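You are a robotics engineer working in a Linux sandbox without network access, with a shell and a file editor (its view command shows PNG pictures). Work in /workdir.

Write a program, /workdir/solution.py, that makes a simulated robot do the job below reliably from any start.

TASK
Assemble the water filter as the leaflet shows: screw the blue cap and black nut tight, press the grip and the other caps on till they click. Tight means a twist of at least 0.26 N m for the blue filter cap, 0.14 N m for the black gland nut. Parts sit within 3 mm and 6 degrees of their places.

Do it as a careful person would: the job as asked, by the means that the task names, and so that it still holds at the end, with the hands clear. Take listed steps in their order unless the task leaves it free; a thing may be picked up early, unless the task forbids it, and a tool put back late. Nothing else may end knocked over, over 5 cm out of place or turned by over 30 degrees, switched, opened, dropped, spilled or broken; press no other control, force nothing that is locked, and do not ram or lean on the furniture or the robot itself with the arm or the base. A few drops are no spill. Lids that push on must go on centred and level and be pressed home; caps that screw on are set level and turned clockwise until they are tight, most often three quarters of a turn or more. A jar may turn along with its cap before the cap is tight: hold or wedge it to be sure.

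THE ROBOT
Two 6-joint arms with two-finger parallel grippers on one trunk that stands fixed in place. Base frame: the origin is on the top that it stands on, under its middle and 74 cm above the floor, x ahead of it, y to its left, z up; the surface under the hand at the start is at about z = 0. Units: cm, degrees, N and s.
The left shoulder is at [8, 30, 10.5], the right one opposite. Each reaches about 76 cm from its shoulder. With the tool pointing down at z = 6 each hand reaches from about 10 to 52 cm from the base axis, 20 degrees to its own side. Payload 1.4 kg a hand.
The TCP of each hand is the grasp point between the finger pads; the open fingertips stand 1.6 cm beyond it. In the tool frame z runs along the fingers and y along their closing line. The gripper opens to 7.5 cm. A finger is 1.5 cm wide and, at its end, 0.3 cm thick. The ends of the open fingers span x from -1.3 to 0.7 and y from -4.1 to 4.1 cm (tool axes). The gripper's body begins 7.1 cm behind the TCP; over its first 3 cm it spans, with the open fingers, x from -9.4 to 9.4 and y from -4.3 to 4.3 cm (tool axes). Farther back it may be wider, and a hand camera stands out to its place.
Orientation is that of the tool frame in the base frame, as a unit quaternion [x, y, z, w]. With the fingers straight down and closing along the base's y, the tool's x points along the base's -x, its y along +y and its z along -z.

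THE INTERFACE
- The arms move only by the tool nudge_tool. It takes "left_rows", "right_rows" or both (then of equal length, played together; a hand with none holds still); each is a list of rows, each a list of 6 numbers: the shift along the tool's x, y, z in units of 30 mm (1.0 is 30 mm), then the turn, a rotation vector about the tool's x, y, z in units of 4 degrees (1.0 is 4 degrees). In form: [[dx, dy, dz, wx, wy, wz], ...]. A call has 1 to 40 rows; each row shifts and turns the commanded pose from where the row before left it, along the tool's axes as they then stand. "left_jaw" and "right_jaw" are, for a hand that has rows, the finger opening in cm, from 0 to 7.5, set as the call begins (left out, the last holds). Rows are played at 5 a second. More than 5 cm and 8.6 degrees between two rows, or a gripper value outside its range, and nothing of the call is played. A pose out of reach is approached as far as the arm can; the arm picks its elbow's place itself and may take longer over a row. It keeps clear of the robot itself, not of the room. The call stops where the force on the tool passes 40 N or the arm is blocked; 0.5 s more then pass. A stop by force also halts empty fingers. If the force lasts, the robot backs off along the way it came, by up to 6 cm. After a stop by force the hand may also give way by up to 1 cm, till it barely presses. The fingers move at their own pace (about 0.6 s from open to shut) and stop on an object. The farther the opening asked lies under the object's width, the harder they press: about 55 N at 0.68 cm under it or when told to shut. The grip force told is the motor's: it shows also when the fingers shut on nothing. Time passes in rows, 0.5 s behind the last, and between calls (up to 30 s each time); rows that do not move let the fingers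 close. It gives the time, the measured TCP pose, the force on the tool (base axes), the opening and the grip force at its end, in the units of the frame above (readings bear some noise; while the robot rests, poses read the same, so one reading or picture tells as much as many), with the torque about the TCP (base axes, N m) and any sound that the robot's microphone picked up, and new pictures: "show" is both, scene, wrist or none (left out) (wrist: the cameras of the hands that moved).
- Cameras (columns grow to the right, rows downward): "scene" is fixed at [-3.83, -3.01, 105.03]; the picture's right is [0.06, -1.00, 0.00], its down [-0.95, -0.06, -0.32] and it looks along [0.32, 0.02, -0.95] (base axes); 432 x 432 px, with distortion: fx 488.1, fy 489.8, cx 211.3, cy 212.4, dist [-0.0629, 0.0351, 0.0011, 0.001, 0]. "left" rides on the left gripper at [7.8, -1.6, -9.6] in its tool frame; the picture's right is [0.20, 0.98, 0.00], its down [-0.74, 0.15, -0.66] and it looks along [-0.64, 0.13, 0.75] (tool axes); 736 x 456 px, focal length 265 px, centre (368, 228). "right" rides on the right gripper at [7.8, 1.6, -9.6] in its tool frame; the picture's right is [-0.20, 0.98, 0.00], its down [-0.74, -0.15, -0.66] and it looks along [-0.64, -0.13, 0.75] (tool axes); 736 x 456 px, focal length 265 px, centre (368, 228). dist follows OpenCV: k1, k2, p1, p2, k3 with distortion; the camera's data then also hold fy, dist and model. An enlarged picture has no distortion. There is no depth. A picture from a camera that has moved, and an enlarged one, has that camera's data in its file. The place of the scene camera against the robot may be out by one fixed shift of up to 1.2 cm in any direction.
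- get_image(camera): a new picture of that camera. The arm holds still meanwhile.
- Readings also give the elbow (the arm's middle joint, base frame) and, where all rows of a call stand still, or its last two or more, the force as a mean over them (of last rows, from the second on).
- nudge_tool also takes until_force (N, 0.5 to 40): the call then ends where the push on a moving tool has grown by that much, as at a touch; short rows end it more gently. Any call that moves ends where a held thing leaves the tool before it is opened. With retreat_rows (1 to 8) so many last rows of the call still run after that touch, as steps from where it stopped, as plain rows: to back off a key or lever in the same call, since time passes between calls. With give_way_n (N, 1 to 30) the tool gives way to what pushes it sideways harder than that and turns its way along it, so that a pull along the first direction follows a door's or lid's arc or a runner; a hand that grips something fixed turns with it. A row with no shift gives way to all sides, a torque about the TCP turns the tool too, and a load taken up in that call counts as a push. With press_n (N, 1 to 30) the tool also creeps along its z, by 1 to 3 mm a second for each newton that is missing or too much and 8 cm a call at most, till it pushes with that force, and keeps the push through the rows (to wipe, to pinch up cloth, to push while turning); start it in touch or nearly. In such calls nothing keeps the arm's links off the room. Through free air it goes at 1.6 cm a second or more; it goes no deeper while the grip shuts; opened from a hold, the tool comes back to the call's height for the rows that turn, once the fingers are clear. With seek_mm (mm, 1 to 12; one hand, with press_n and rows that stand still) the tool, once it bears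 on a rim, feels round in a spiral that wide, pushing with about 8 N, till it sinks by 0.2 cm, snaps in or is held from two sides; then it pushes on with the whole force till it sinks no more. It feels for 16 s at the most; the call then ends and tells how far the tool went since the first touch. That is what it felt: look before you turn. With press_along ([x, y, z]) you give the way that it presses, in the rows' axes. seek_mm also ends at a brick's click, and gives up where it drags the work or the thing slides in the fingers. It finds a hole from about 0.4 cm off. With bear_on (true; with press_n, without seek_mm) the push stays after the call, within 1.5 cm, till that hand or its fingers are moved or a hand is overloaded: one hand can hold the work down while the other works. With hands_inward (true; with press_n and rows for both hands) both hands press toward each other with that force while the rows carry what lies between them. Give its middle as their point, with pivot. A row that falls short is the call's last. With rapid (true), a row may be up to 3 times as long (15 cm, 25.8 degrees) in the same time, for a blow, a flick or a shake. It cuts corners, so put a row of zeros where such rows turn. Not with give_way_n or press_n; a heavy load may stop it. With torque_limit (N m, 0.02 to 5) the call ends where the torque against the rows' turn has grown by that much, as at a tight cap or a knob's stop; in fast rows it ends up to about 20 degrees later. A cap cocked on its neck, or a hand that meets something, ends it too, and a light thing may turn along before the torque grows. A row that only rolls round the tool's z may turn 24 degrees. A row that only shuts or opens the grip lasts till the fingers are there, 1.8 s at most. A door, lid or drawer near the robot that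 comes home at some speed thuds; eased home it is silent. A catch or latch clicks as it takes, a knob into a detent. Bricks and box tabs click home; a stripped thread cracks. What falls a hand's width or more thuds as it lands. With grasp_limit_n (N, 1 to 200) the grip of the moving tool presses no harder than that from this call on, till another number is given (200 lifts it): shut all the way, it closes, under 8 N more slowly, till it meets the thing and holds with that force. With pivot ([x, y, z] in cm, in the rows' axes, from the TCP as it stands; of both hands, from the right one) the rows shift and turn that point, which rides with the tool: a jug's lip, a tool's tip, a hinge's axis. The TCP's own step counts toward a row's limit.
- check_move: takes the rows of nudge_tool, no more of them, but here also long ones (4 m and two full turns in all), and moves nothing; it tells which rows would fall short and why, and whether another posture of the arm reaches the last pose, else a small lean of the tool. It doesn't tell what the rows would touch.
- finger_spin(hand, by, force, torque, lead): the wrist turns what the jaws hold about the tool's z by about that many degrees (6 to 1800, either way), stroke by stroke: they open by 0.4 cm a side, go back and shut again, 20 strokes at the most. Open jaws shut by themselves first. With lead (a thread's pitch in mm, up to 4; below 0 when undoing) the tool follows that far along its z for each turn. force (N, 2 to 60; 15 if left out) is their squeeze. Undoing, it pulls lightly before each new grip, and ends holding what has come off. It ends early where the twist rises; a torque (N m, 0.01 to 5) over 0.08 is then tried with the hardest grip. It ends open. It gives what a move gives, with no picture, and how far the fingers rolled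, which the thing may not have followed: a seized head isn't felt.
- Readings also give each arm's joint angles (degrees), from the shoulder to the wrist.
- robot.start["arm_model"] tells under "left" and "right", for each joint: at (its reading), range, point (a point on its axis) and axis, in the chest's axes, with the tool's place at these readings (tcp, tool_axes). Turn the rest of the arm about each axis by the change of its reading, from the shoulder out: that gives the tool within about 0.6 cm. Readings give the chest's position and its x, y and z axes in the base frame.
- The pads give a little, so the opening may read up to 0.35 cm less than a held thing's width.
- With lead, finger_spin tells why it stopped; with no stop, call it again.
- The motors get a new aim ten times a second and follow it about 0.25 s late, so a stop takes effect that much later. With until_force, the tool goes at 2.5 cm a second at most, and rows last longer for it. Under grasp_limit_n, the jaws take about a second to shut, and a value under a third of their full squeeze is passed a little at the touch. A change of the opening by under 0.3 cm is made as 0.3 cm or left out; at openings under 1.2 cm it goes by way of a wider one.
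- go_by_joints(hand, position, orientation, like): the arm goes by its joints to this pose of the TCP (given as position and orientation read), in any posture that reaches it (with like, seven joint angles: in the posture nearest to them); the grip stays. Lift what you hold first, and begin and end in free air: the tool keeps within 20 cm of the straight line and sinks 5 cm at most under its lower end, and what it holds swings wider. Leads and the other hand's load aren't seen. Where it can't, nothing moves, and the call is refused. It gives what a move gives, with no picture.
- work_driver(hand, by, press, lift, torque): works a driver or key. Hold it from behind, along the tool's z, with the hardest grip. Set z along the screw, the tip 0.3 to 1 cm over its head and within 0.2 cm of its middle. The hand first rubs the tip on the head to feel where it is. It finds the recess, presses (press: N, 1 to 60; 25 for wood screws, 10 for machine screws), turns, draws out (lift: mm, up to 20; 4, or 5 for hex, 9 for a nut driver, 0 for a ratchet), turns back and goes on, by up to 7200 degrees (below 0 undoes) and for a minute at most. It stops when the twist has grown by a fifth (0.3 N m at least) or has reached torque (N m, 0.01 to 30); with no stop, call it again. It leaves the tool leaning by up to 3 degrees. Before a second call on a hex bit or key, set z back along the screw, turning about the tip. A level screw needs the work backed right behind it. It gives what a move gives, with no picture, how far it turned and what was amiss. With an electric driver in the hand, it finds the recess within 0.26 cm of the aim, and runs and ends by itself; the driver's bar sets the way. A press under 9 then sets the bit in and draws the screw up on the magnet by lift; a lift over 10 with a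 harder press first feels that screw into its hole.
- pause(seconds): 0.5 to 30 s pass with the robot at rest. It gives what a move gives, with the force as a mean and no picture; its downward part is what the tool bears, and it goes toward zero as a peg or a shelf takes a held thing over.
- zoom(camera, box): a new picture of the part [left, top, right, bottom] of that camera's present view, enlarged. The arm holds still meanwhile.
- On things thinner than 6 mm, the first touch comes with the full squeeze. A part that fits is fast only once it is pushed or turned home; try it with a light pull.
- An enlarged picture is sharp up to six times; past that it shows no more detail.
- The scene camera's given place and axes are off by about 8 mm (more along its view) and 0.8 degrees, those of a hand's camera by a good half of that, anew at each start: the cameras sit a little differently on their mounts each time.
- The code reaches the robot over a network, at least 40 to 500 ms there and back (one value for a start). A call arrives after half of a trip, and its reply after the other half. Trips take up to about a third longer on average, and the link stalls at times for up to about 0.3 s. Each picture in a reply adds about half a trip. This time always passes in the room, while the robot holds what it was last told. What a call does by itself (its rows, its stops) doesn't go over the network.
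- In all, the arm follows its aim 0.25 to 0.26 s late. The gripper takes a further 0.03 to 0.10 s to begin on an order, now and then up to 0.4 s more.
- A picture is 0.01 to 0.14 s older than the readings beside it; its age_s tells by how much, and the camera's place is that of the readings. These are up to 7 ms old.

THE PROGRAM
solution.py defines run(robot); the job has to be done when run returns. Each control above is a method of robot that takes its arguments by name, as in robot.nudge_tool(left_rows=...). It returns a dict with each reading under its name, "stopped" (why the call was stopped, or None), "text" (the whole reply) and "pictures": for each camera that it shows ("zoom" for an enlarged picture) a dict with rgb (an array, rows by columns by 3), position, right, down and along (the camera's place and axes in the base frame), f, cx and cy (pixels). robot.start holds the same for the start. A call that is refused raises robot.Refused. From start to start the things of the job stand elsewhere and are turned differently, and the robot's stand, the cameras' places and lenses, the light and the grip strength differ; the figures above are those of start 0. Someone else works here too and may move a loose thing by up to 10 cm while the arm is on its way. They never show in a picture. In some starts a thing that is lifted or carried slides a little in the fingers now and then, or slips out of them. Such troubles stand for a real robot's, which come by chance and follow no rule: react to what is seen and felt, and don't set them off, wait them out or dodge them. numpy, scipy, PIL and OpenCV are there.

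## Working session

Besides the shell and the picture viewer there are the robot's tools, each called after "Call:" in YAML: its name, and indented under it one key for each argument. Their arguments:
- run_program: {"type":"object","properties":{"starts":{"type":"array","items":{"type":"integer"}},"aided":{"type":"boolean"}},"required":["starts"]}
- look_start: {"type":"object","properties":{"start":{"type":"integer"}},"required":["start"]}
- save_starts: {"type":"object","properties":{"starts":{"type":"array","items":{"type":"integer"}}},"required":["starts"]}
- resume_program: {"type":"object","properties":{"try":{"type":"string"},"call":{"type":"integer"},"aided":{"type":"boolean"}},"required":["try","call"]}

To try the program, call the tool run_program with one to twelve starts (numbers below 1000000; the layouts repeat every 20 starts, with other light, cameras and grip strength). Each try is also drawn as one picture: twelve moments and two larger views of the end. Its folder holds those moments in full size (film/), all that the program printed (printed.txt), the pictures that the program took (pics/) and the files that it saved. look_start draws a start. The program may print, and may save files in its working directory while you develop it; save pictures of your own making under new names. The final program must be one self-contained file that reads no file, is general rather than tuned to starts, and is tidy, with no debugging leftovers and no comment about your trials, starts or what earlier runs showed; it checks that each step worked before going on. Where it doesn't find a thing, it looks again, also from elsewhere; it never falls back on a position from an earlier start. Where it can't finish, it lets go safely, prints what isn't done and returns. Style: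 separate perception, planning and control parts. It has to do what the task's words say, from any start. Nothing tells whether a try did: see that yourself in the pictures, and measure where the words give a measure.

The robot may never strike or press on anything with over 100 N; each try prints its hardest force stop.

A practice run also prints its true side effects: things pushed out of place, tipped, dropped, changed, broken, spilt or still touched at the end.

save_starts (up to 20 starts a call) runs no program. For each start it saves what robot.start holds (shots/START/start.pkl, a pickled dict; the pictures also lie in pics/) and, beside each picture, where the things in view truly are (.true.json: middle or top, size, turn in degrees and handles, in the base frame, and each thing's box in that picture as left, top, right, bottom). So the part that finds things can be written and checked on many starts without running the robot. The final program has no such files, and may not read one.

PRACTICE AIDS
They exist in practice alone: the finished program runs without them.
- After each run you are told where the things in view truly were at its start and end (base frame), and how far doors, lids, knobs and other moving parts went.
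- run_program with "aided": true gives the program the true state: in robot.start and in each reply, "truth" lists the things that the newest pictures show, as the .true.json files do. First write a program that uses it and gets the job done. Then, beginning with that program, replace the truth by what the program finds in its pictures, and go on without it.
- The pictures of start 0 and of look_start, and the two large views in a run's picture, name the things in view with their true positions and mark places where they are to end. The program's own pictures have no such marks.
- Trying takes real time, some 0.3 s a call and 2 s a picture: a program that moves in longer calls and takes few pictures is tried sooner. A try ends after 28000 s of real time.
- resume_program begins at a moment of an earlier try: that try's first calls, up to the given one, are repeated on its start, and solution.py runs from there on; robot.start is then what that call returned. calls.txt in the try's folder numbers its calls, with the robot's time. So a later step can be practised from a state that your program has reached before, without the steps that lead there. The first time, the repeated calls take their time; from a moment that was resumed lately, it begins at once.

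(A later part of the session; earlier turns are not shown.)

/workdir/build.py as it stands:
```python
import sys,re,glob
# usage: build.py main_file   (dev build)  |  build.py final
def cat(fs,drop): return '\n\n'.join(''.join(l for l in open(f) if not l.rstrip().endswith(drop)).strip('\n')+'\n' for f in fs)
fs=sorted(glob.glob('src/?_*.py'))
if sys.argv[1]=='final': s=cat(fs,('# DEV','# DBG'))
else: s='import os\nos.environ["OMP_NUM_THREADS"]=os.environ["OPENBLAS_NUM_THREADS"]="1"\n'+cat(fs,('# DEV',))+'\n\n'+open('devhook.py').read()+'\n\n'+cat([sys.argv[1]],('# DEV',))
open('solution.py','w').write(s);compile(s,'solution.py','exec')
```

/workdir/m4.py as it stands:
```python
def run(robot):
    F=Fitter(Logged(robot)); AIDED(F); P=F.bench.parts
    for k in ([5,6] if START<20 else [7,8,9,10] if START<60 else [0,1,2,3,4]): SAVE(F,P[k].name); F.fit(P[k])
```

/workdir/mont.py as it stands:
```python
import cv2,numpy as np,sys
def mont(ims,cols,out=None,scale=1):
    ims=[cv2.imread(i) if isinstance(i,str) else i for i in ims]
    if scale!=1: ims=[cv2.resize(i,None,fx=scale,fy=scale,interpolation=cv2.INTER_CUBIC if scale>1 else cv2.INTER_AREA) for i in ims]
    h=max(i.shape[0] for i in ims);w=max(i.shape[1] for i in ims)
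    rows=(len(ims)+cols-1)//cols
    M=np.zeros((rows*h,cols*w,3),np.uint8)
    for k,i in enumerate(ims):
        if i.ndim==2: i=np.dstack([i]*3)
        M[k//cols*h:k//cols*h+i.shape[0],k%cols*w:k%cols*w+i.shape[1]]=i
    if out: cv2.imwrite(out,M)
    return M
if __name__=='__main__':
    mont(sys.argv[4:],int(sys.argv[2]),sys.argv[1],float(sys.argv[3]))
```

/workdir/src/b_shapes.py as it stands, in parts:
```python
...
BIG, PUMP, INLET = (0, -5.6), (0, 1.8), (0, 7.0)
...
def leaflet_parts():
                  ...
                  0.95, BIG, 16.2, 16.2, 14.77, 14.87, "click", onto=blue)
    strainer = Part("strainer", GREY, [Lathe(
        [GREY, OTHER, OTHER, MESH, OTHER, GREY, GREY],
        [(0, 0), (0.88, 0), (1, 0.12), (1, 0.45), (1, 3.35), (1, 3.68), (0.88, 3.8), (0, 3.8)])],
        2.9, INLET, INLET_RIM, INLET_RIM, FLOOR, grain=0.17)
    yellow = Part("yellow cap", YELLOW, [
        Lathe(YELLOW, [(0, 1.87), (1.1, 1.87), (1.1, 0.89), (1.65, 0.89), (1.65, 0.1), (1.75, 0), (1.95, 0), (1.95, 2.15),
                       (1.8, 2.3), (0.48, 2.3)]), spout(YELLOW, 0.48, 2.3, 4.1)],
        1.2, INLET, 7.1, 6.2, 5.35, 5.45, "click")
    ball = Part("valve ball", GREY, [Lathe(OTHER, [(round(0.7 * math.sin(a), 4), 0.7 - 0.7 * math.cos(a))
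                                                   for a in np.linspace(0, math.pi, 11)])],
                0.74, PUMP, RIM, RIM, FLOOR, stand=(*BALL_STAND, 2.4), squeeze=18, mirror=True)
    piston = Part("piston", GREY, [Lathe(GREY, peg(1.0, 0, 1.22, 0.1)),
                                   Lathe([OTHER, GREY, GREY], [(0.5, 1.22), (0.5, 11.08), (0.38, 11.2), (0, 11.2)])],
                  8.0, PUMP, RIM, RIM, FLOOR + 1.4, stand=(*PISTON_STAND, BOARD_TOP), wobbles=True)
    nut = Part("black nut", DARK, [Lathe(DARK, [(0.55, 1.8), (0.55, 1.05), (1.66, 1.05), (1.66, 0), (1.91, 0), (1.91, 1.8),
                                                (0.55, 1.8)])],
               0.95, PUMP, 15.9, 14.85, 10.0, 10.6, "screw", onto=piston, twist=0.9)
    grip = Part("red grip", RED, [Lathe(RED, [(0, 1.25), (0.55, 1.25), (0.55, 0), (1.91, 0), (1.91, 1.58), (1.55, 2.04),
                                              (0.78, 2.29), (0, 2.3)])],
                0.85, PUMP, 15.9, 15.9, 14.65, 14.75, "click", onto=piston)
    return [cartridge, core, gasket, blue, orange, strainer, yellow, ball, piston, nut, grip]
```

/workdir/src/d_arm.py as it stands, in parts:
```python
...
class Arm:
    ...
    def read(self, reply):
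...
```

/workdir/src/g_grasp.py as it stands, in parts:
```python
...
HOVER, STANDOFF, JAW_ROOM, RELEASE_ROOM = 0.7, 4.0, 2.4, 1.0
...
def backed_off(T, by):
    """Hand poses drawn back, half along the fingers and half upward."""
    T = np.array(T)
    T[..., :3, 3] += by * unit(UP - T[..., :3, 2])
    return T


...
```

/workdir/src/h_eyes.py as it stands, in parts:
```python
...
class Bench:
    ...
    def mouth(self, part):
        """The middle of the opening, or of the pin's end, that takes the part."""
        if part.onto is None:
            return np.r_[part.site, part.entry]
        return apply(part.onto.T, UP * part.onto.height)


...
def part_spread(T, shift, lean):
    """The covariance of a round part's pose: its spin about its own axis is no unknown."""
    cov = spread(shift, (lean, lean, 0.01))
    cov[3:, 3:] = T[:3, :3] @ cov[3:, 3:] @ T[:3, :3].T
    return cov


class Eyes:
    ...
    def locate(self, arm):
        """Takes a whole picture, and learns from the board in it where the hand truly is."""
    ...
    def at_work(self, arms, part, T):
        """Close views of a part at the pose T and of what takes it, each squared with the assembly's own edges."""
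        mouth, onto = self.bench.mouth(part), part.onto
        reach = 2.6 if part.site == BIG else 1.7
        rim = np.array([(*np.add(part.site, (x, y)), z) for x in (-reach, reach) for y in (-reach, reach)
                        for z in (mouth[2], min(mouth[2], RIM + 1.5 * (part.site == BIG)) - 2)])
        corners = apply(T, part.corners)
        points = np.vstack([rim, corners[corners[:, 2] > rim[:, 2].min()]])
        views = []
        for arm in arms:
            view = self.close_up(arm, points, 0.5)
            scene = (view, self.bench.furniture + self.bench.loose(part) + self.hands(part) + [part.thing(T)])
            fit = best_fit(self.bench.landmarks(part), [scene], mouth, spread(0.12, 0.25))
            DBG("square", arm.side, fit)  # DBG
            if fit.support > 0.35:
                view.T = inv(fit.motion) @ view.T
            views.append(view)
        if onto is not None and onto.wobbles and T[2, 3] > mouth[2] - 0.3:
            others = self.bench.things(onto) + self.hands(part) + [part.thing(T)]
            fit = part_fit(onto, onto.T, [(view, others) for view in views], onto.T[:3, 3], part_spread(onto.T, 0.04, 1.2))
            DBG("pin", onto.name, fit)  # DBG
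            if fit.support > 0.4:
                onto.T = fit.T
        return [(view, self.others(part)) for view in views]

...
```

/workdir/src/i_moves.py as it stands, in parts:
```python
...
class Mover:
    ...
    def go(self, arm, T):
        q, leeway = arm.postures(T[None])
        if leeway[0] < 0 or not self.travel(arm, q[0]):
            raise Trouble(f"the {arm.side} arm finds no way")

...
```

Call:
run_program:
  starts: [1,5,21,25]
  aided: true

```text
start 1: the program ran to its end; ended at 116 s after 81 calls; force stops 0; side effects: none; picture: runs/018_start1/film.png
truly, at the start (base frame, cm): cream ceramic cartridge middle [38.4, -14.5, 6.1], turned -30.0 degrees; black carbon core middle [42.8, -27.0, 6.4], turned -90.0 degrees; red gasket middle [30.8, -18.0, 2.6], turned -90.0 degrees; mesh strainer middle [23.0, 13.2, 1.9], turned 7.0 degrees; steel valve ball middle [29.8, 15.0, 3.1], turned -90.0 degrees; pump piston middle [42.8, 16.0, 7.1], turned -90.0 degrees; blue filter cap middle [20.8, -18.7, 3.1], turned 159.0 degrees; orange dust cap middle [46.8, -32.9, 2.5], turned 134.0 degrees; yellow inlet cap middle [28.6, 35.2, 3.6], turned 121.0 degrees; black gland nut middle [27.0, 27.8, 2.4], turned 47.0 degrees; red palm grip middle [46.2, 23.9, 2.7], turned -68.0 degrees; filter pump body middle [33.8, -1.0, 6.3], turned -90.0 degrees; water filter leaflet middle [60.6, -7.3, 13.3], turned -87.0 degrees; water filter board middle [36.8, -1.0, 1.8], turned -90.0 degrees; green hiking shorts middle [22.9, -69.3, 3.3], its own corners (two of the hem, then the upper outer ends) [[18.1, -68.3, 0.1], [18.7, -80.0, 0.1], [29.6, -81.4, 0.5], [32.2, -66.5, 0.3]], the middle of its top edge [25.0, -76.9, 0.1], 19%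 lying open
truly, at the end (base frame, cm): cream ceramic cartridge middle [38.4, -14.5, 6.1], turned -30.0 degrees; black carbon core middle [42.8, -27.0, 6.4], turned -90.0 degrees; red gasket middle [30.8, -18.0, 2.6], turned -90.0 degrees; mesh strainer middle [33.7, 6.0, 5.2], turned -113.0 degrees; pump piston middle [42.8, 16.0, 7.1], turned -90.0 degrees; blue filter cap middle [20.8, -18.7, 3.1], turned 159.0 degrees; orange dust cap middle [46.8, -32.9, 2.5], turned 134.0 degrees; yellow inlet cap middle [33.8, 6.0, 7.4], turned -9.0 degrees; black gland nut middle [27.0, 27.8, 2.4], turned 47.0 degrees; red palm grip middle [46.2, 23.9, 2.7], turned -68.0 degrees; filter pump body middle [33.8, -1.0, 6.3], turned -90.0 degrees; water filter board middle [36.8, -1.0, 1.8], turned -90.0 degrees; water filter leaflet middle [60.6, -7.3, 13.3], turned -87.0 degrees

start 5: the program ran to its end; ended at 99 s after 74 calls; force stops 0; side effects: none; picture: runs/018_start5/film.png
truly, at the start (base frame, cm): cream ceramic cartridge middle [46.4, -7.2, 6.1], turned 119.0 degrees; black carbon core middle [42.8, -42.0, 6.4], turned -90.0 degrees; red gasket middle [30.8, -33.0, 2.6], turned -90.0 degrees; mesh strainer middle [29.7, -3.4, 3.4], turned -162.0 degrees; steel valve ball middle [29.8, 0.0, 3.1], turned -90.0 degrees; pump piston middle [42.8, 1.0, 7.1], turned -90.0 degrees; blue filter cap middle [22.4, -22.2, 3.1], turned 30.0 degrees; orange dust cap middle [32.2, -57.2, 2.5], turned -136.0 degrees; yellow inlet cap middle [22.7, 1.7, 2.1], turned -17.0 degrees; black gland nut middle [46.4, 24.6, 2.4], turned -7.0 degrees; red palm grip middle [52.4, 10.4, 1.2], turned 160.0 degrees; filter pump body middle [33.8, -16.0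, 6.3], turned -90.0 degrees; water filter board middle [36.8, -16.0, 1.8], turned -90.0 degrees; water filter leaflet middle [63.9, -15.8, 13.3], turned -93.0 degrees
truly, at the end (base frame, cm): cream ceramic cartridge middle [46.4, -7.2, 6.1], turned 119.0 degrees; red gasket middle [30.8, -33.0, 2.6], turned -90.0 degrees; mesh strainer middle [33.8, -9.0, 5.2], turned -93.0 degrees; steel valve ball middle [29.8, 0.0, 3.1], turned -90.0 degrees; pump piston middle [42.8, 1.0, 7.1], turned -90.0 degrees; blue filter cap middle [22.4, -22.2, 3.1], turned 30.0 degrees; orange dust cap middle [32.2, -57.2, 2.5], turned -136.0 degrees; yellow inlet cap middle [33.8, -9.1, 7.4], turned -117.0 degrees; black gland nut middle [46.4, 24.6, 2.4], turned -7.0 degrees; red palm grip middle [52.4, 10.4, 1.2], turned 160.0 degrees; filter pump body middle [33.8, -16.1, 6.3], turned -90.0 degrees; water filter board middle [36.8, -16.0, 1.8], turned -90.0 degrees; water filter leaflet middle [63.9, -15.8, 13.3], turned -93.0 degrees

start 21: the program crashed; ended at 141 s after 103 calls; force stops 0; side effects: none; picture: runs/018_start21/film.png
truly, at the start (base frame, cm): cream ceramic cartridge middle [38.4, -14.5, 6.1], turned -30.0 degrees; black carbon core middle [42.8, -27.0, 6.4], turned -90.0 degrees; red gasket middle [30.8, -18.0, 2.6], turned -90.0 degrees; mesh strainer middle [23.0, 13.2, 1.9], turned 7.0 degrees; pump piston middle [42.8, 16.0, 7.1], turned -90.0 degrees; blue filter cap middle [20.8, -18.7, 3.1], turned 159.0 degrees; orange dust cap middle [46.8, -32.9, 2.5], turned 134.0 degrees; yellow inlet cap middle [28.6, 35.2, 3.6], turned 121.0 degrees; black gland nut middle [27.0, 27.8, 2.4], turned 47.0 degrees; red palm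 grip middle [46.2, 23.9, 2.7], turned -68.0 degrees; filter pump body middle [33.8, -1.0, 6.3], turned -90.0 degrees; water filter leaflet middle [60.6, -7.3, 13.3], turned -87.0 degrees; water filter board middle [36.8, -1.0, 1.8], turned -90.0 degrees; green hiking shorts middle [22.9, -69.3, 3.3], its own corners (two of the hem, then the upper outer ends) [[18.1, -68.3, 0.1], [18.7, -80.0, 0.1], [29.6, -81.4, 0.5], [32.2, -66.5, 0.3]], the middle of its top edge [25.0, -76.9, 0.1], 19% lying open
truly, at the end (base frame, cm): cream ceramic cartridge middle [38.4, -14.5, 6.1], turned -30.0 degrees; black carbon core middle [42.8, -27.0, 6.4], turned -90.0 degrees; red gasket middle [30.8, -18.0, 2.6], turned -90.0 degrees; mesh strainer middle [23.0, 13.2, 1.9], turned 7.0 degrees; pump piston middle [33.8, 0.8, 10.4], turned -147.0 degrees; blue filter cap middle [20.8, -18.7, 3.1], turned 159.0 degrees; orange dust cap middle [46.8, -32.9, 2.5], turned 134.0 degrees; yellow inlet cap middle [28.6, 35.2, 3.6], turned 120.0 degrees; black gland nut middle [33.8, 0.8, 11.5], turned 96.0 degrees; red palm grip middle [46.2, 23.9, 2.7], turned -68.0 degrees; filter pump body middle [33.8, -1.0, 6.3], turned -90.0 degrees; water filter board middle [36.8, -1.0, 1.8], turned -90.0 degrees; water filter leaflet middle [60.6, -7.3, 13.3], turned -87.0 degrees
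Traceback (most recent call last):
  File "solution.py", line 1722, in run
    for k in ([5,6] if START<20 else [7,8,9,10] if START<60 else [0,1,2,3,4]): SAVE(F,P[k].name); F.fit(P[k])
                                                                                                  ~~~~~^^^^^^
  File "solution.py", line 1645, in fit
    arm = self.screw(part)
  File "solution.py", line 1593, in screw
    self.mover.go(arm, backed_off(plan.hand, STANDOFF))
    ~~~~~~~~~~~~~^^^^^^^^^^^^^^^^^^^^^^^^^^^^^^^^^^^^^^
  File "solution.py", line 1368, in go
    raise Trouble(f"the {arm.side} arm finds no way")
<run_path>.Trouble: the left arm finds no way

start 25: the program crashed; ended at 147 s after 116 calls; force stops 0; side effects: filter gland is still touched; picture: runs/018_start25/film.png
truly, at the start (base frame, cm): cream ceramic cartridge middle [46.4, -7.2, 6.1], turned 119.0 degrees; black carbon core middle [42.8, -42.0, 6.4], turned -90.0 degrees; red gasket middle [30.8, -33.0, 2.6], turned -90.0 degrees; mesh strainer middle [29.7, -3.4, 3.4], turned -162.0 degrees; steel valve ball middle [29.8, 0.0, 3.1], turned -90.0 degrees; pump piston middle [42.8, 1.0, 7.1], turned -90.0 degrees; blue filter cap middle [22.4, -22.2, 3.1], turned 30.0 degrees; orange dust cap middle [32.2, -57.2, 2.5], turned -136.0 degrees; yellow inlet cap middle [22.7, 1.7, 2.1], turned -17.0 degrees; black gland nut middle [46.4, 24.6, 2.4], turned -7.0 degrees; red palm grip middle [52.4, 10.4, 1.2], turned 160.0 degrees; filter pump body middle [33.8, -16.0, 6.3], turned -90.0 degrees; water filter board middle [36.8, -16.0, 1.8], turned -90.0 degrees; water filter leaflet middle [63.9, -15.8, 13.3], turned -93.0 degrees
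truly, at the end (base frame, cm): cream ceramic cartridge middle [46.4, -7.2, 6.1], turned 119.0 degrees; black carbon core middle [42.8, -42.0, 6.4], turned -90.0 degrees; red gasket middle [30.8, -33.0, 2.6], turned -90.0 degrees; mesh strainer middle [29.7, -3.4, 3.4], turned -162.0 degrees; pump piston middle [33.9, -14.8, 10.4], turned -90.0 degrees; blue filter cap middle [22.4, -22.2, 3.1], turned 30.0 degrees; orange dust cap middle [32.2, -57.2, 2.5], turned -136.0 degrees; yellow inlet cap middle [22.7, 1.7, 2.1], turned -17.0 degrees; black gland nut middle [34.2, -14.4, 17.5], turned 22.0 degrees; red palm grip middle [52.4, 10.4, 1.2], turned 160.0 degrees; filter pump body middle [33.9, -16.1, 6.3], turned -90.0 degrees; water filter board middle [36.8, -16.0, 1.8], turned -90.0 degrees; water filter leaflet middle [63.9, -15.8, 13.3], turned -93.0 degrees
Traceback (most recent call last):
  File "solution.py", line 1722, in run
    for k in ([5,6] if START<20 else [7,8,9,10] if START<60 else [0,1,2,3,4]): SAVE(F,P[k].name); F.fit(P[k])
                                                                                                  ~~~~~^^^^^^
  File "solution.py", line 1638, in fit
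    watchers = self.put_in(plan.arm)
  File "solution.py", line 1559, in put_in
    self.enter(arm, watchers)
    ~~~~~~~~~~^^^^^^^^^^^^^^^
  File "solution.py", line 1545, in enter
    raise Trouble(f"the {part.name} won't go in")
<run_path>.Trouble: the black nut won't go in
```

```bash
cd /workdir; for s in 1 5; do echo == $s; grep -v -e locate -e square -e settle runs/018_start$s/dbg.txt | cut -c1-170; done
```

```text
== 1
[3 2s]     mount left [ 0.81 -0.01 -0.91] [-0.08 -0.44  0.07] sup 0.59 277 sc 0.41
[5 2s]     mount right [0.03 0.19 0.12] [-0.12 -0.29 -0.05] sup 0.66 293 sc 0.41
[13 16s] SAVE strainer
[13 16s] PLAN strainer left 15.0
[17 23s]     refit strainer [ 0.05  0.02 -0.03] [-0.31 -0.52 -0.  ] sup 0.93 63 sc 1.07
[19 25s]     refit strainer [ 0.03 -0.01 -0.02] [-0.38 -0.28 -0.  ] sup 0.96 66 sc 1.05
[22 31s] gripped 1.86 54.9 [-1.6  1.7  1. ]
[24 33s]     inhand strainer [ 0.01 -0.03 -0.  ] [-0.41  0.67 -0.01] sup 0.9 50 sc 0.79
[24 33s] lifted 1.86 55.2 [-0.06 -0.03 -0.09  0.01  0.01 -0.  ]
[28 43s] watcher [-21.44  -9.66   5.24] own [0.35 0.94]
[31 45s]     compare strainer [0.08 0.04 0.03] [-0.04 -0.63 -0.  ] sup 0.83 88 sc 0.85
[31 45s] line_up [-0.01  0.09  0.04] [ 0.26 -0.28  0.  ]
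[35 49s]     compare strainer [-0.02 -0.01 -0.01] [-0.17 -0.18 -0.  ] sup 0.81 87 sc 0.84
[35 49s] line_up [-0.13  0.15 -0.14] [ 0.02 -0.09  0.  ]
[39 52s]     compare strainer [0.06 0.02 0.03] [ 0.07  0.04 -0.  ] sup 0.87 92 sc 0.86
[39 52s] line_up [-0.01 -0.03  0.09] [-0.06  0.15  0.  ]
[40 56s] lower 5.4 short 0.15 None [0.9 0.4 1.5]
[42 56s]     compare strainer [0.03 0.01 0.01] [ 0.18  0.21 -0.  ] sup 0.85 62 sc 0.78
[42 56s] entered (array([-0.09,  0.05,  0.16]), array([ 0.37,  0.65, -0.  ]))
[44 60s] lower 3.96 short -0.01 None [ 1.4 -1.3  0.7]
[48 63s]     inspect strainer [-0.09  0.04 -0.01] [ 0.2  -0.25  0.  ] sup 0.91 69 sc 0.87
[48 63s] seated (array([-0.08,  7.05,  3.29]), array([ 0.2 , -0.25,  0.  ]))
[48 63s] SAVE yellow cap
[48 63s] PLAN yellow cap left 15.0
[53 76s]     refit yellow cap [-0.36  0.08 -0.01] [-0.21  0.06  0.  ] sup 0.84 347 sc 1.06
[56 82s] gripped 3.8 54.9 [ 0.   0.  -0.5]
[58 84s]     inhand yellow cap [ 0.01 -0.01  0.  ] [ 0.21 -0.5   0.  ] sup 0.8 325 sc 0.86
[58 84s] lifted 3.8 55.5 [ 0.03 -0.01 -0.1   0.   -0.   -0.  ]
[62 95s] watcher [-21.98  -9.61   4.9 ] own [0.01 1.  ]
[66 98s]     compare yellow cap [0.05 0.03 0.04] [0.01 0.16 0.  ] sup 0.8 453 sc 0.87
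[66 98s] line_up [-0.06  0.1   0.03] [ 0.34  0.26 -0.  ]
[69 102s]     compare yellow cap [0.04 0.   0.  ] [-0.07 -0.11 -0.  ] sup 0.82 466 sc 0.87
[69 102s] line_up [-0.    0.04 -0.05] [ 0.28  0.19 -0.  ]
[70 105s] lower 5.5 short -0.05 None [ 2.3 -1.   1.9]
[72 105s]     compare yellow cap [ 0.02  0.06 -0.02] [ 0.53  0.06 -0.  ] sup 0.76 440 sc 0.92
[72 105s] entered (array([-0.01, -0.02, -0.06]), array([ 0.82,  0.18, -0.  ]))
[73 108s] lower 5.45 short 0.01 None [ 3.9 -1.5  0.6]
[74 109s] press 0.25 5.39 [ 1.5 -1.5  5.7] None
[75 110s] press 0.5 5.34 [ 1.  -1.6  9.8] None
[76 111s]   ! nudge_tool {'heard': 'snap'}
[76 111s] press 0.75 5.23 [-0.1  0.3 11.3] None
[81 115s]     inspect yellow cap [-0.03 -0.01 -0.03] [ 0.08 -0.15  0.  ] sup 0.76 639 sc 0.88
[81 115s] seated (array([-0.02,  6.99,  5.32]), array([ 0.08, -0.15,  0.  ]))
== 5
[3 2s]     mount left [ 0.08 -0.38 -0.41] [ 0.46 -0.61 -0.45] sup 0.65 286 sc 0.43
[5 2s]     mount right [0.25 0.25 0.43] [ 0.02 -0.24 -0.07] sup 0.67 298 sc 0.55
[13 16s] SAVE strainer
[13 16s] PLAN strainer right 15.0
[17 23s]     refit strainer [ 0.02  0.01 -0.01] [-0.17 -0.7  -0.  ] sup 0.82 56 sc 1.02
[20 29s] gripped 1.85 52.6 [-2.6 -1.5 -0.3]
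[22 31s]     inhand strainer [0.09 0.09 0.05] [ 0.25  0.23 -0.  ] sup 0.92 49 sc 1.22
[22 31s] lifted 1.85 52.8 [-0.09  0.01 -0.03 -0.01  0.    0.  ]
[26 38s] watcher [-20.64  20.36   6.69] own [ 0.22 -0.98]
[30 41s]     compare strainer [ 0.04 -0.11 -0.05] [ 1.04  1.88 -0.  ] sup 0.86 80 sc 0.7
[30 41s] line_up [-0.03 -0.08 -0.21] [ 0.94  1.65 -0.  ]
[34 45s]     compare strainer [0.05 0.01 0.07] [-0.52 -0.37 -0.  ] sup 0.89 86 sc 0.62
[34 45s] line_up [ 0.08 -0.1   0.08] [-0.74 -0.7   0.  ]
[37 47s]     compare strainer [-0.11  0.1  -0.03] [-0.25 -0.69  0.  ] sup 0.82 77 sc 0.65
[37 47s] line_up [-0.07 -0.02 -0.06] [-0.56 -0.94  0.  ]
[38 50s] lower 5.4 short 0.15 None [0.1 1.3 0.7]
[40 50s]     compare strainer [-0.01 -0.05  0.03] [-0.68 -1.78  0.  ] sup 0.94 56 sc 0.58
[40 50s] entered (array([ 0.04, -0.11,  0.18]), array([-1.17, -2.76,  0.  ]))
[42 54s] lower 3.91 short 0.1 None [-0.2  1.3  0.1]
[46 56s]     inspect strainer [-0.09  0.06 -0.01] [-0.69  0.25 -0.  ] sup 0.92 55 sc 0.81
[46 56s] seated (array([-0.1 ,  7.03,  3.29]), array([-0.69,  0.25,  0.  ]))
[46 56s] SAVE yellow cap
[46 56s] PLAN yellow cap right 15.0
[51 67s]     refit yellow cap [ 0.05 -0.01 -0.01] [-0.11 -0.26  0.  ] sup 0.83 340 sc 0.84
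[54 73s] gripped 3.8 52.7 [-1.  -1.  -0.1]
[56 75s]     inhand yellow cap [-0.02  0.01  0.05] [ 0.19 -0.07  0.  ] sup 0.74 301 sc 0.65
[56 75s] lifted 3.8 53.3 [-0.11 -0.01 -0.09  0.    0.   -0.  ]
[60 85s] watcher [-18.1   17.99   5.06] own [-0.61 -0.8 ]
[64 88s]     compare yellow cap [-0.    0.    0.03] [-0.04 -0.12  0.  ] sup 0.79 407 sc 0.79
[64 88s] line_up [ 0.03 -0.02  0.04] [-0.23 -0.28  0.  ]
[65 91s] lower 5.5 short 0.03 None [0.2 0.  1.1]
[67 91s]     compare yellow cap [ 0.01  0.03 -0.05] [ 0.01  0.12 -0.  ] sup 0.77 411 sc 0.78
[67 91s] entered (array([-0.  , -0.04, -0.01]), array([-0.25, -0.12,  0.  ]))
[68 94s] lower 5.45 short -0.08 None [1.  1.7 4.4]
[69 95s]   ! nudge_tool {'heard': 'snap'}
[69 95s] press 0.25 5.25 [1.  1.9 8.9] None
[74 98s]     inspect yellow cap [-0.   -0.01 -0.05] [-0.23 -0.13  0.  ] sup 0.74 577 sc 0.82
[74 98s] seated (array([0.01, 6.98, 5.3 ]), array([-0.23, -0.13,  0.  ]))
```

```bash
cd /workdir && for s in 21 25; do echo == $s; grep -v -e locate -e square -e settle runs/018_start$s/dbg.txt | cut -c1-170; done
```

```text
== 21
[3 2s]     mount left [-0.16 -0.27  0.22] [-0.47 -0.8   0.43] sup 0.67 293 sc 0.74
[5 2s]     mount right [ 0.17  0.05 -0.4 ] [-0.13 -0.43 -0.03] sup 0.62 266 sc 0.53
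[13 16s] SAVE valve ball
[13 16s] PLAN valve ball left 15.0
[20 30s] gripped 1.26 16.3 [ 0.8 -0.5  0.4]
[21 32s] lifted 1.26 16.0 [ 0.06  0.   -0.03  0.    0.   -0.  ]
[28 41s] seated (array([0. , 1.8, 3.3]), array([0., 0., 0.]))
[28 41s] SAVE piston
[28 41s] PLAN piston left 25.0
[32 46s]     refit piston [0.07 0.01 0.02] [-0.   -0.68 -0.  ] sup 0.95 159 sc 1.14
[35 53s] gripped 0.88 54.9 [-2.1  1.   0.4]
[37 54s]     inhand piston [-0.12  0.02 -0.02] [ 0.02 -0.56  0.  ] sup 0.71 129 sc 0.9
[37 54s] lifted 0.88 54.9 [ 0.14  0.02 -0.01 -0.   -0.01  0.  ]
[41 62s] watcher [-14.2  -17.25   5.7 ] own [-0.73  0.69]
[45 64s]     compare piston [-0.1  -0.09  0.14] [ 0.73  0.43 -0.  ] sup 0.71 214 sc 0.8
[45 64s] line_up [-0.25  0.04  0.09] [ 0.98  0.72 -0.  ]
[49 68s]     compare piston [-0.02 -0.02 -0.02] [-0.12  0.03 -0.  ] sup 0.72 196 sc 0.83
[49 68s] line_up [ 0.1  -0.22  0.13] [-0.67 -0.25  0.  ]
[53 72s]     compare piston [-0.01 -0.    0.01] [ 0.12  0.03 -0.  ] sup 0.73 221 sc 0.78
[53 72s] line_up [-0.18  0.23 -0.16] [ 0.63  0.52 -0.  ]
[56 75s]     compare piston [ 0.03  0.01 -0.03] [-0.03  0.06 -0.  ] sup 0.73 217 sc 0.79
[56 75s] line_up [ 0.03  0.03 -0.03] [-0.03 -0.06  0.  ]
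[57 79s] lower 10.3 short -0.05 None [ 2.3 -3.2  2.6]
[59 79s]     compare piston [ 0.02 -0.02  0.02] [ 0.08  0.12 -0.  ] sup 0.84 215 sc 0.88
[59 79s] entered (array([ 0.02,  0.05, -0.01]), array([ 0.05,  0.07, -0.  ]))
[61 84s] lower 4.7 short 0.17 None [ 2.6 -2.6  5.5]
[65 87s]     inspect piston [0.02 0.   0.09] [-0.18  2.74  0.  ] sup 0.93 119 sc 1.06
[65 87s] seated (array([0.02, 1.8 , 4.79]), array([-0.18,  2.74,  0.  ]))
[65 87s] SAVE black nut
[65 87s] PLAN black nut left 20.0
[69 94s]     refit black nut [-0.03  0.05 -0.02] [ 0.2  -0.28  0.  ] sup 0.69 170 sc 0.93
[73 102s] gripped 3.78 54.4 [-0.1  0.2 -0.3]
[75 103s]     inhand black nut [0.02 0.02 0.02] [-0.04 -0.39 -0.  ] sup 0.9 210 sc 0.89
[75 103s] lifted 3.78 54.9 [-0.    0.01 -0.01 -0.01  0.    0.  ]
[80 114s] watcher [-14.08 -17.48   4.6 ] own [-0.73  0.69]
[84 117s]     compare black nut [ 0.    0.05 -0.04] [0.26 0.15 0.  ] sup 0.84 258 sc 0.81
[84 117s] line_up [-0.08  0.09 -0.01] [ 0.42  0.26 -0.  ]
[88 121s]     compare black nut [-0.   -0.02  0.01] [-0.11 -0.08 -0.  ] sup 0.84 254 sc 0.78
[88 121s] line_up [ 0.04 -0.05  0.04] [-0.29 -0.31  0.  ]
[89 124s] lower 14.15 short 0.07 None [ 3.5 -3.7  2.5]
[91 124s]     compare black nut [0.01 0.01 0.01] [0.15 0.09 0.  ] sup 0.87 270 sc 0.83
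[91 124s] entered (array([ 0.05, -0.06,  0.09]), array([ 0.03, -0.08,  0.  ]))
[95 129s]     compare black nut [0.02 0.03 0.05] [-0.01  0.04 -0.  ] sup 0.81 224 sc 0.89
[95 129s] line_up [ 0.04 -0.05  0.13] [-0.13  0.05  0.  ]
[97 133s] lower 10.6 short 0.03 None [ 2.5 -3.9  3.6]
[101 135s]     inspect black nut [0.01 0.01 0.01] [-0.01 -0.01 -0.  ] sup 0.79 283 sc 1.03
[101 135s] seated (array([ 0.01,  1.81, 10.61]), array([-0.01, -0.01,  0.  ]))
[101 135s] SAVE screw
[101 135s] strokes left 5.0 190.0
== 25
[3 2s]     mount left [-0.09  0.38  0.67] [ 0.16 -0.06  0.33] sup 0.53 265 sc 0.35
[5 2s]     mount right [-0.17 -0.27  0.03] [-0.11 -0.59 -0.22] sup 0.66 291 sc 0.52
[13 16s] SAVE valve ball
[13 16s] PLAN valve ball right 10.0
[22 32s] gripped 1.27 14.7 [2.8 2.6 1. ]
[23 33s] lifted 1.27 14.9 [ 0.07  0.    0.11  0.    0.01 -0.  ]
[29 42s] seated (array([0. , 1.8, 3.3]), array([0., 0., 0.]))
[29 42s] SAVE piston
[29 42s] PLAN piston right 30.0
[33 46s]     refit piston [0.1  0.06 0.03] [ 0.1  -0.42  0.  ] sup 0.96 157 sc 1.04
[38 54s] gripped 0.88 52.7 [0.1 0.5 0.4]
[40 55s]     inhand piston [-0.09 -0.09  0.14] [ 0.5 -0.9 -0. ] sup 0.81 138 sc 0.85
[40 55s] lifted 0.86 52.9 [ 0.01 -0.02 -0.14  0.   -0.02 -0.  ]
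[44 62s] watcher [-10.9   22.04   7.58] own [-0.86 -0.51]
[48 64s]     compare piston [-0.04 -0.12  0.24] [-0.65  1.28 -0.  ] sup 0.71 199 sc 0.74
[48 64s] line_up [-0.4  -0.19  0.27] [-0.73  1.39  0.  ]
[52 68s]     compare piston [ 0.04 -0.04 -0.01] [0.02 0.06 0.  ] sup 0.72 200 sc 0.73
[52 68s] line_up [-0.05  0.02  0.04] [ 0.09  0.06 -0.  ]
[53 71s] lower 10.3 short 0.05 None [2.  0.1 0.9]
[55 71s]     compare piston [-0.02  0.09 -0.  ] [-0.17  0.05  0.  ] sup 0.84 201 sc 0.76
[55 71s] entered (array([-0.07,  0.02,  0.08]), array([-0.07,  0.07,  0.  ]))
[57 76s] lower 4.7 short 0.18 None [0.5 0.7 7.5]
[61 78s]     inspect piston [0.02 0.05 0.12] [-0.37  0.09  0.  ] sup 0.88 130 sc 0.88
[61 78s] seated (array([0.02, 1.85, 4.82]), array([-0.37,  0.09,  0.  ]))
[61 78s] SAVE black nut
[61 78s] PLAN black nut left 45.0
[65 84s]     refit black nut [-0.01 -0.05  0.05] [ 0.12  0.01 -0.  ] sup 0.84 195 sc 0.88
[67 86s]     refit black nut [ 0.06 -0.06  0.07] [-0.04 -0.33 -0.  ] sup 0.72 178 sc 0.82
[70 92s] gripped 3.78 53.2 [ 1.2 -0.3  0.3]
[72 94s]     inhand black nut [-0.01  0.02  0.11] [-0.   -0.05 -0.  ] sup 0.94 227 sc 0.75
[72 94s] lifted 3.78 53.1 [-0.09 -0.01 -0.13 -0.   -0.    0.  ]
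[77 105s] watcher [-11.67 -12.88   3.97] own [-0.62  0.78]
[81 108s]     compare black nut [0.06 0.08 0.1 ] [-0.65 -0.47  0.  ] sup 0.71 230 sc 0.6
[81 108s] line_up [0.03 0.04 0.11] [-0.55 -0.33  0.  ]
[82 112s] lower 14.15 short 0.62 None [-0.5  2.4 10.3]
[87 115s]     compare black nut [ 0.09  0.05 -0.01] [-0.19 -0.16  0.  ] sup 0.61 187 sc 0.6
[87 115s] line_up [-0.    0.04  0.06] [-0.35 -0.07  0.  ]
[88 119s] lower 14.15 short 0.65 None [0.1 0.9 8.9]
[94 122s]     compare black nut [ 0.04 -0.08 -0.  ] [0.02 0.12 0.  ] sup 0.67 208 sc 0.62
[94 122s] line_up [ 0.   -0.05  0.14] [ 0.17  0.14 -0.  ]
[95 126s] lower 14.15 short 0.6 None [-1.8  3.6 10.7]
[101 130s]     compare black nut [-0.04  0.02 -0.01] [ 0.33 -0.19 -0.  ] sup 0.66 206 sc 0.53
[101 130s] line_up [-0.07  0.14 -0.04] [ 0.52 -0.16  0.  ]
[105 134s]     compare black nut [-0.06 -0.03 -0.01] [-0.11  0.16 -0.  ] sup 0.71 228 sc 0.61
[105 134s] line_up [-0.05 -0.12 -0.08] [-0.2   0.09  0.  ]
[109 138s]     compare black nut [-0.06 -0.04 -0.04] [ 0.1   0.14 -0.  ] sup 0.68 215 sc 0.64
[109 138s] line_up [-0.14  0.   -0.19] [ 0.22  0.42 -0.  ]
[113 141s]     compare black nut [-0.03 -0.02  0.05] [-0.21 -0.06  0.  ] sup 0.65 203 sc 0.58
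[113 141s] line_up [-0.08 -0.01  0.13] [-0.24  0.03  0.  ]
[114 145s] lower 14.15 short 0.67 None [ 1.  -0.2  7.5]
```

```bash
cd /workdir && python mont.py v/a.png 2 0.9 runs/018_start25/dbg/0061_inspect*.jpg runs/018_start25/dbg/0081_compare*.jpg runs/018_start21/dbg/0065_inspect*.jpg
```

```text
(no output)
```

View /workdir/v/a.png

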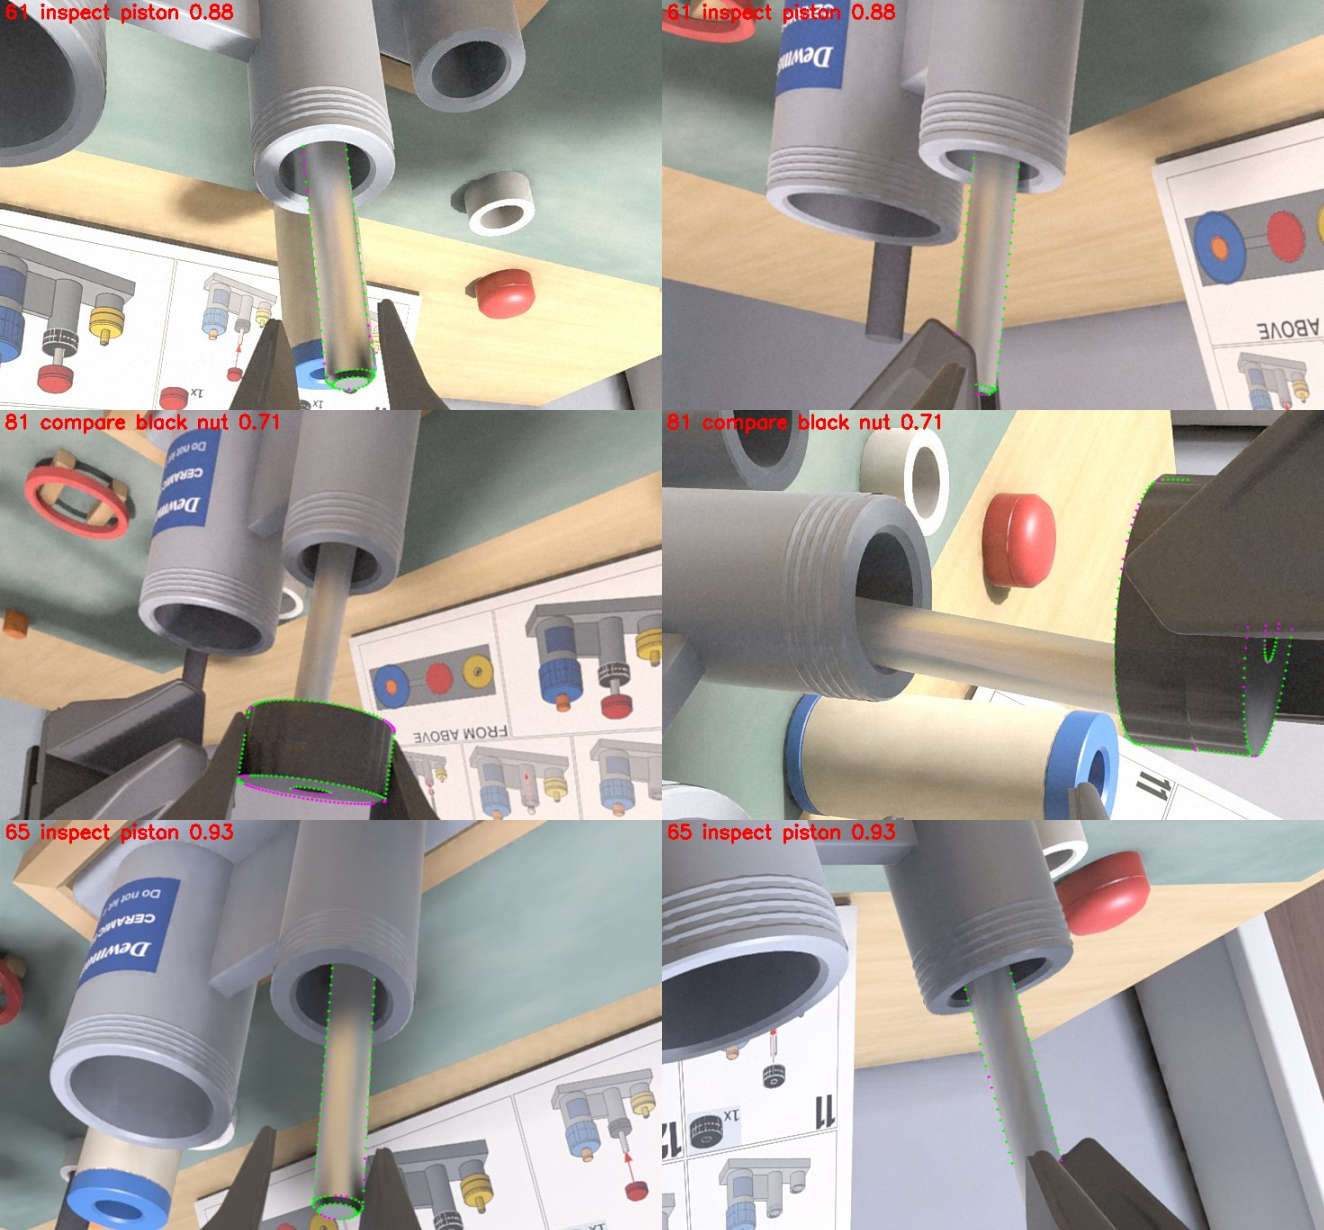

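```bash
cd /workdir && ls runs/00[1-5]*/pics | head -60; ls runs/00[1-5]*/*.png
```

```text
runs/002_start0/pics:
000_left.json
000_left.png
000_right.json
000_right.png
000_scene.json
000_scene.png
001_zoom.json
001_zoom.png

runs/003_start0/pics:
000_left.json
000_left.png
000_right.json
000_right.png
000_scene.json
000_scene.png
001_zoom.json
001_zoom.png
002_zoom.json
002_zoom.png
003_zoom.json
003_zoom.png
004_zoom.json
004_zoom.png
005_zoom.json
005_zoom.png
006_zoom.json
006_zoom.png
007_zoom.json
007_zoom.png
008_zoom.json
008_zoom.png
009_zoom.json
009_zoom.png
010_zoom.json
010_zoom.png

runs/004_start0/pics:
000_left.json
000_left.png
000_right.json
000_right.png
000_scene.json
000_scene.png

runs/005_start0/pics:
000_left.json
000_left.png
000_right.json
000_right.png
000_scene.json
000_scene.png
052_right.json
052_right.png
053_zoom.json
053_zoom.png
runs/002_start0/film.png
runs/003_start0/b1.png
runs/003_start0/b2.png
runs/003_start0/b3.png
runs/003_start0/film.png
runs/003_start0/l1.png
runs/003_start0/l2.png
runs/003_start0/l3.png
runs/003_start0/l4.png
runs/003_start0/r1.png
runs/003_start0/r2.png
runs/003_start0/r3.png
runs/004_start0/film.png
runs/005_start0/film.png
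```

```bash
cd /workdir && python mont.py v/a.png 2 0.9 runs/003_start0/l1.png runs/003_start0/l2.png runs/003_start0/l3.png runs/003_start0/l4.png; python -c "
import cv2;print(cv2.imread('v/a.png').shape)"
```

```text
(778, 778, 3)
```

View /workdir/v/a.png

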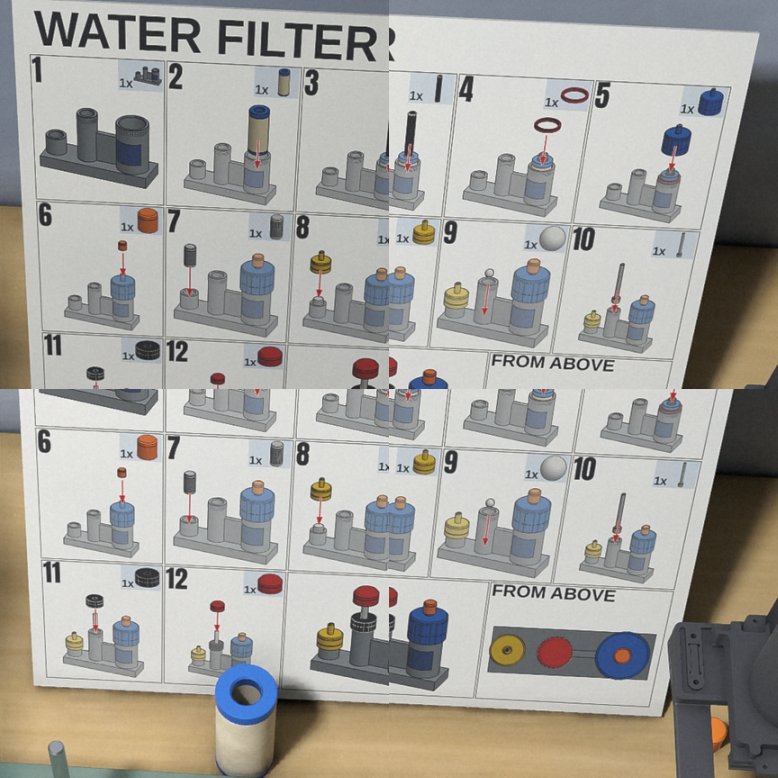

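```bash
cd /workdir && cat > ed.py <<'E'
def sub(f,a,b):
    s=open(f).read(); assert s.count(a)==1,(f,a,s.count(a)); open(f,'w').write(s.replace(a,b))
E
python - <<'E'
from ed import sub
sub('src/h_eyes.py','T[2, 3] > mouth[2] - 0.3:','T[2, 3] > part.entry:')
sub('src/h_eyes.py','part_spread(onto.T, 0.04, 1.2))','part_spread(onto.T, 0.02, 3), 4)')
sub('src/b_shapes.py','FLOOR + 1.4, stand','4.8, stand')
sub('src/b_shapes.py','0.95, PUMP, 15.9, 14.85, 10.0, 10.6,','0.95, PUMP, 16.0, 14.95, 10.0, 10.6,')
sub('src/b_shapes.py','0.85, PUMP, 15.9, 15.9, 14.65, 14.75,','0.85, PUMP, 16.0, 16.0, 14.75, 14.85,')
sub('src/b_shapes.py','1.2, INLET, 7.1, 6.2, 5.35, 5.45,','1.2, INLET, 7.1, 6.2, 5.32, 5.42,')
sub('src/j_skills.py','''        self.mover.go(arm, backed_off(plan.hand, STANDOFF))
        self.eyes.locate(arm)
        while''','''        self.mover.go(arm, backed_off(plan.hand, 2.5))
        self.eyes.locate(arm)
        while''')
E
python build.py m4.py
```

```text
(no output)
```

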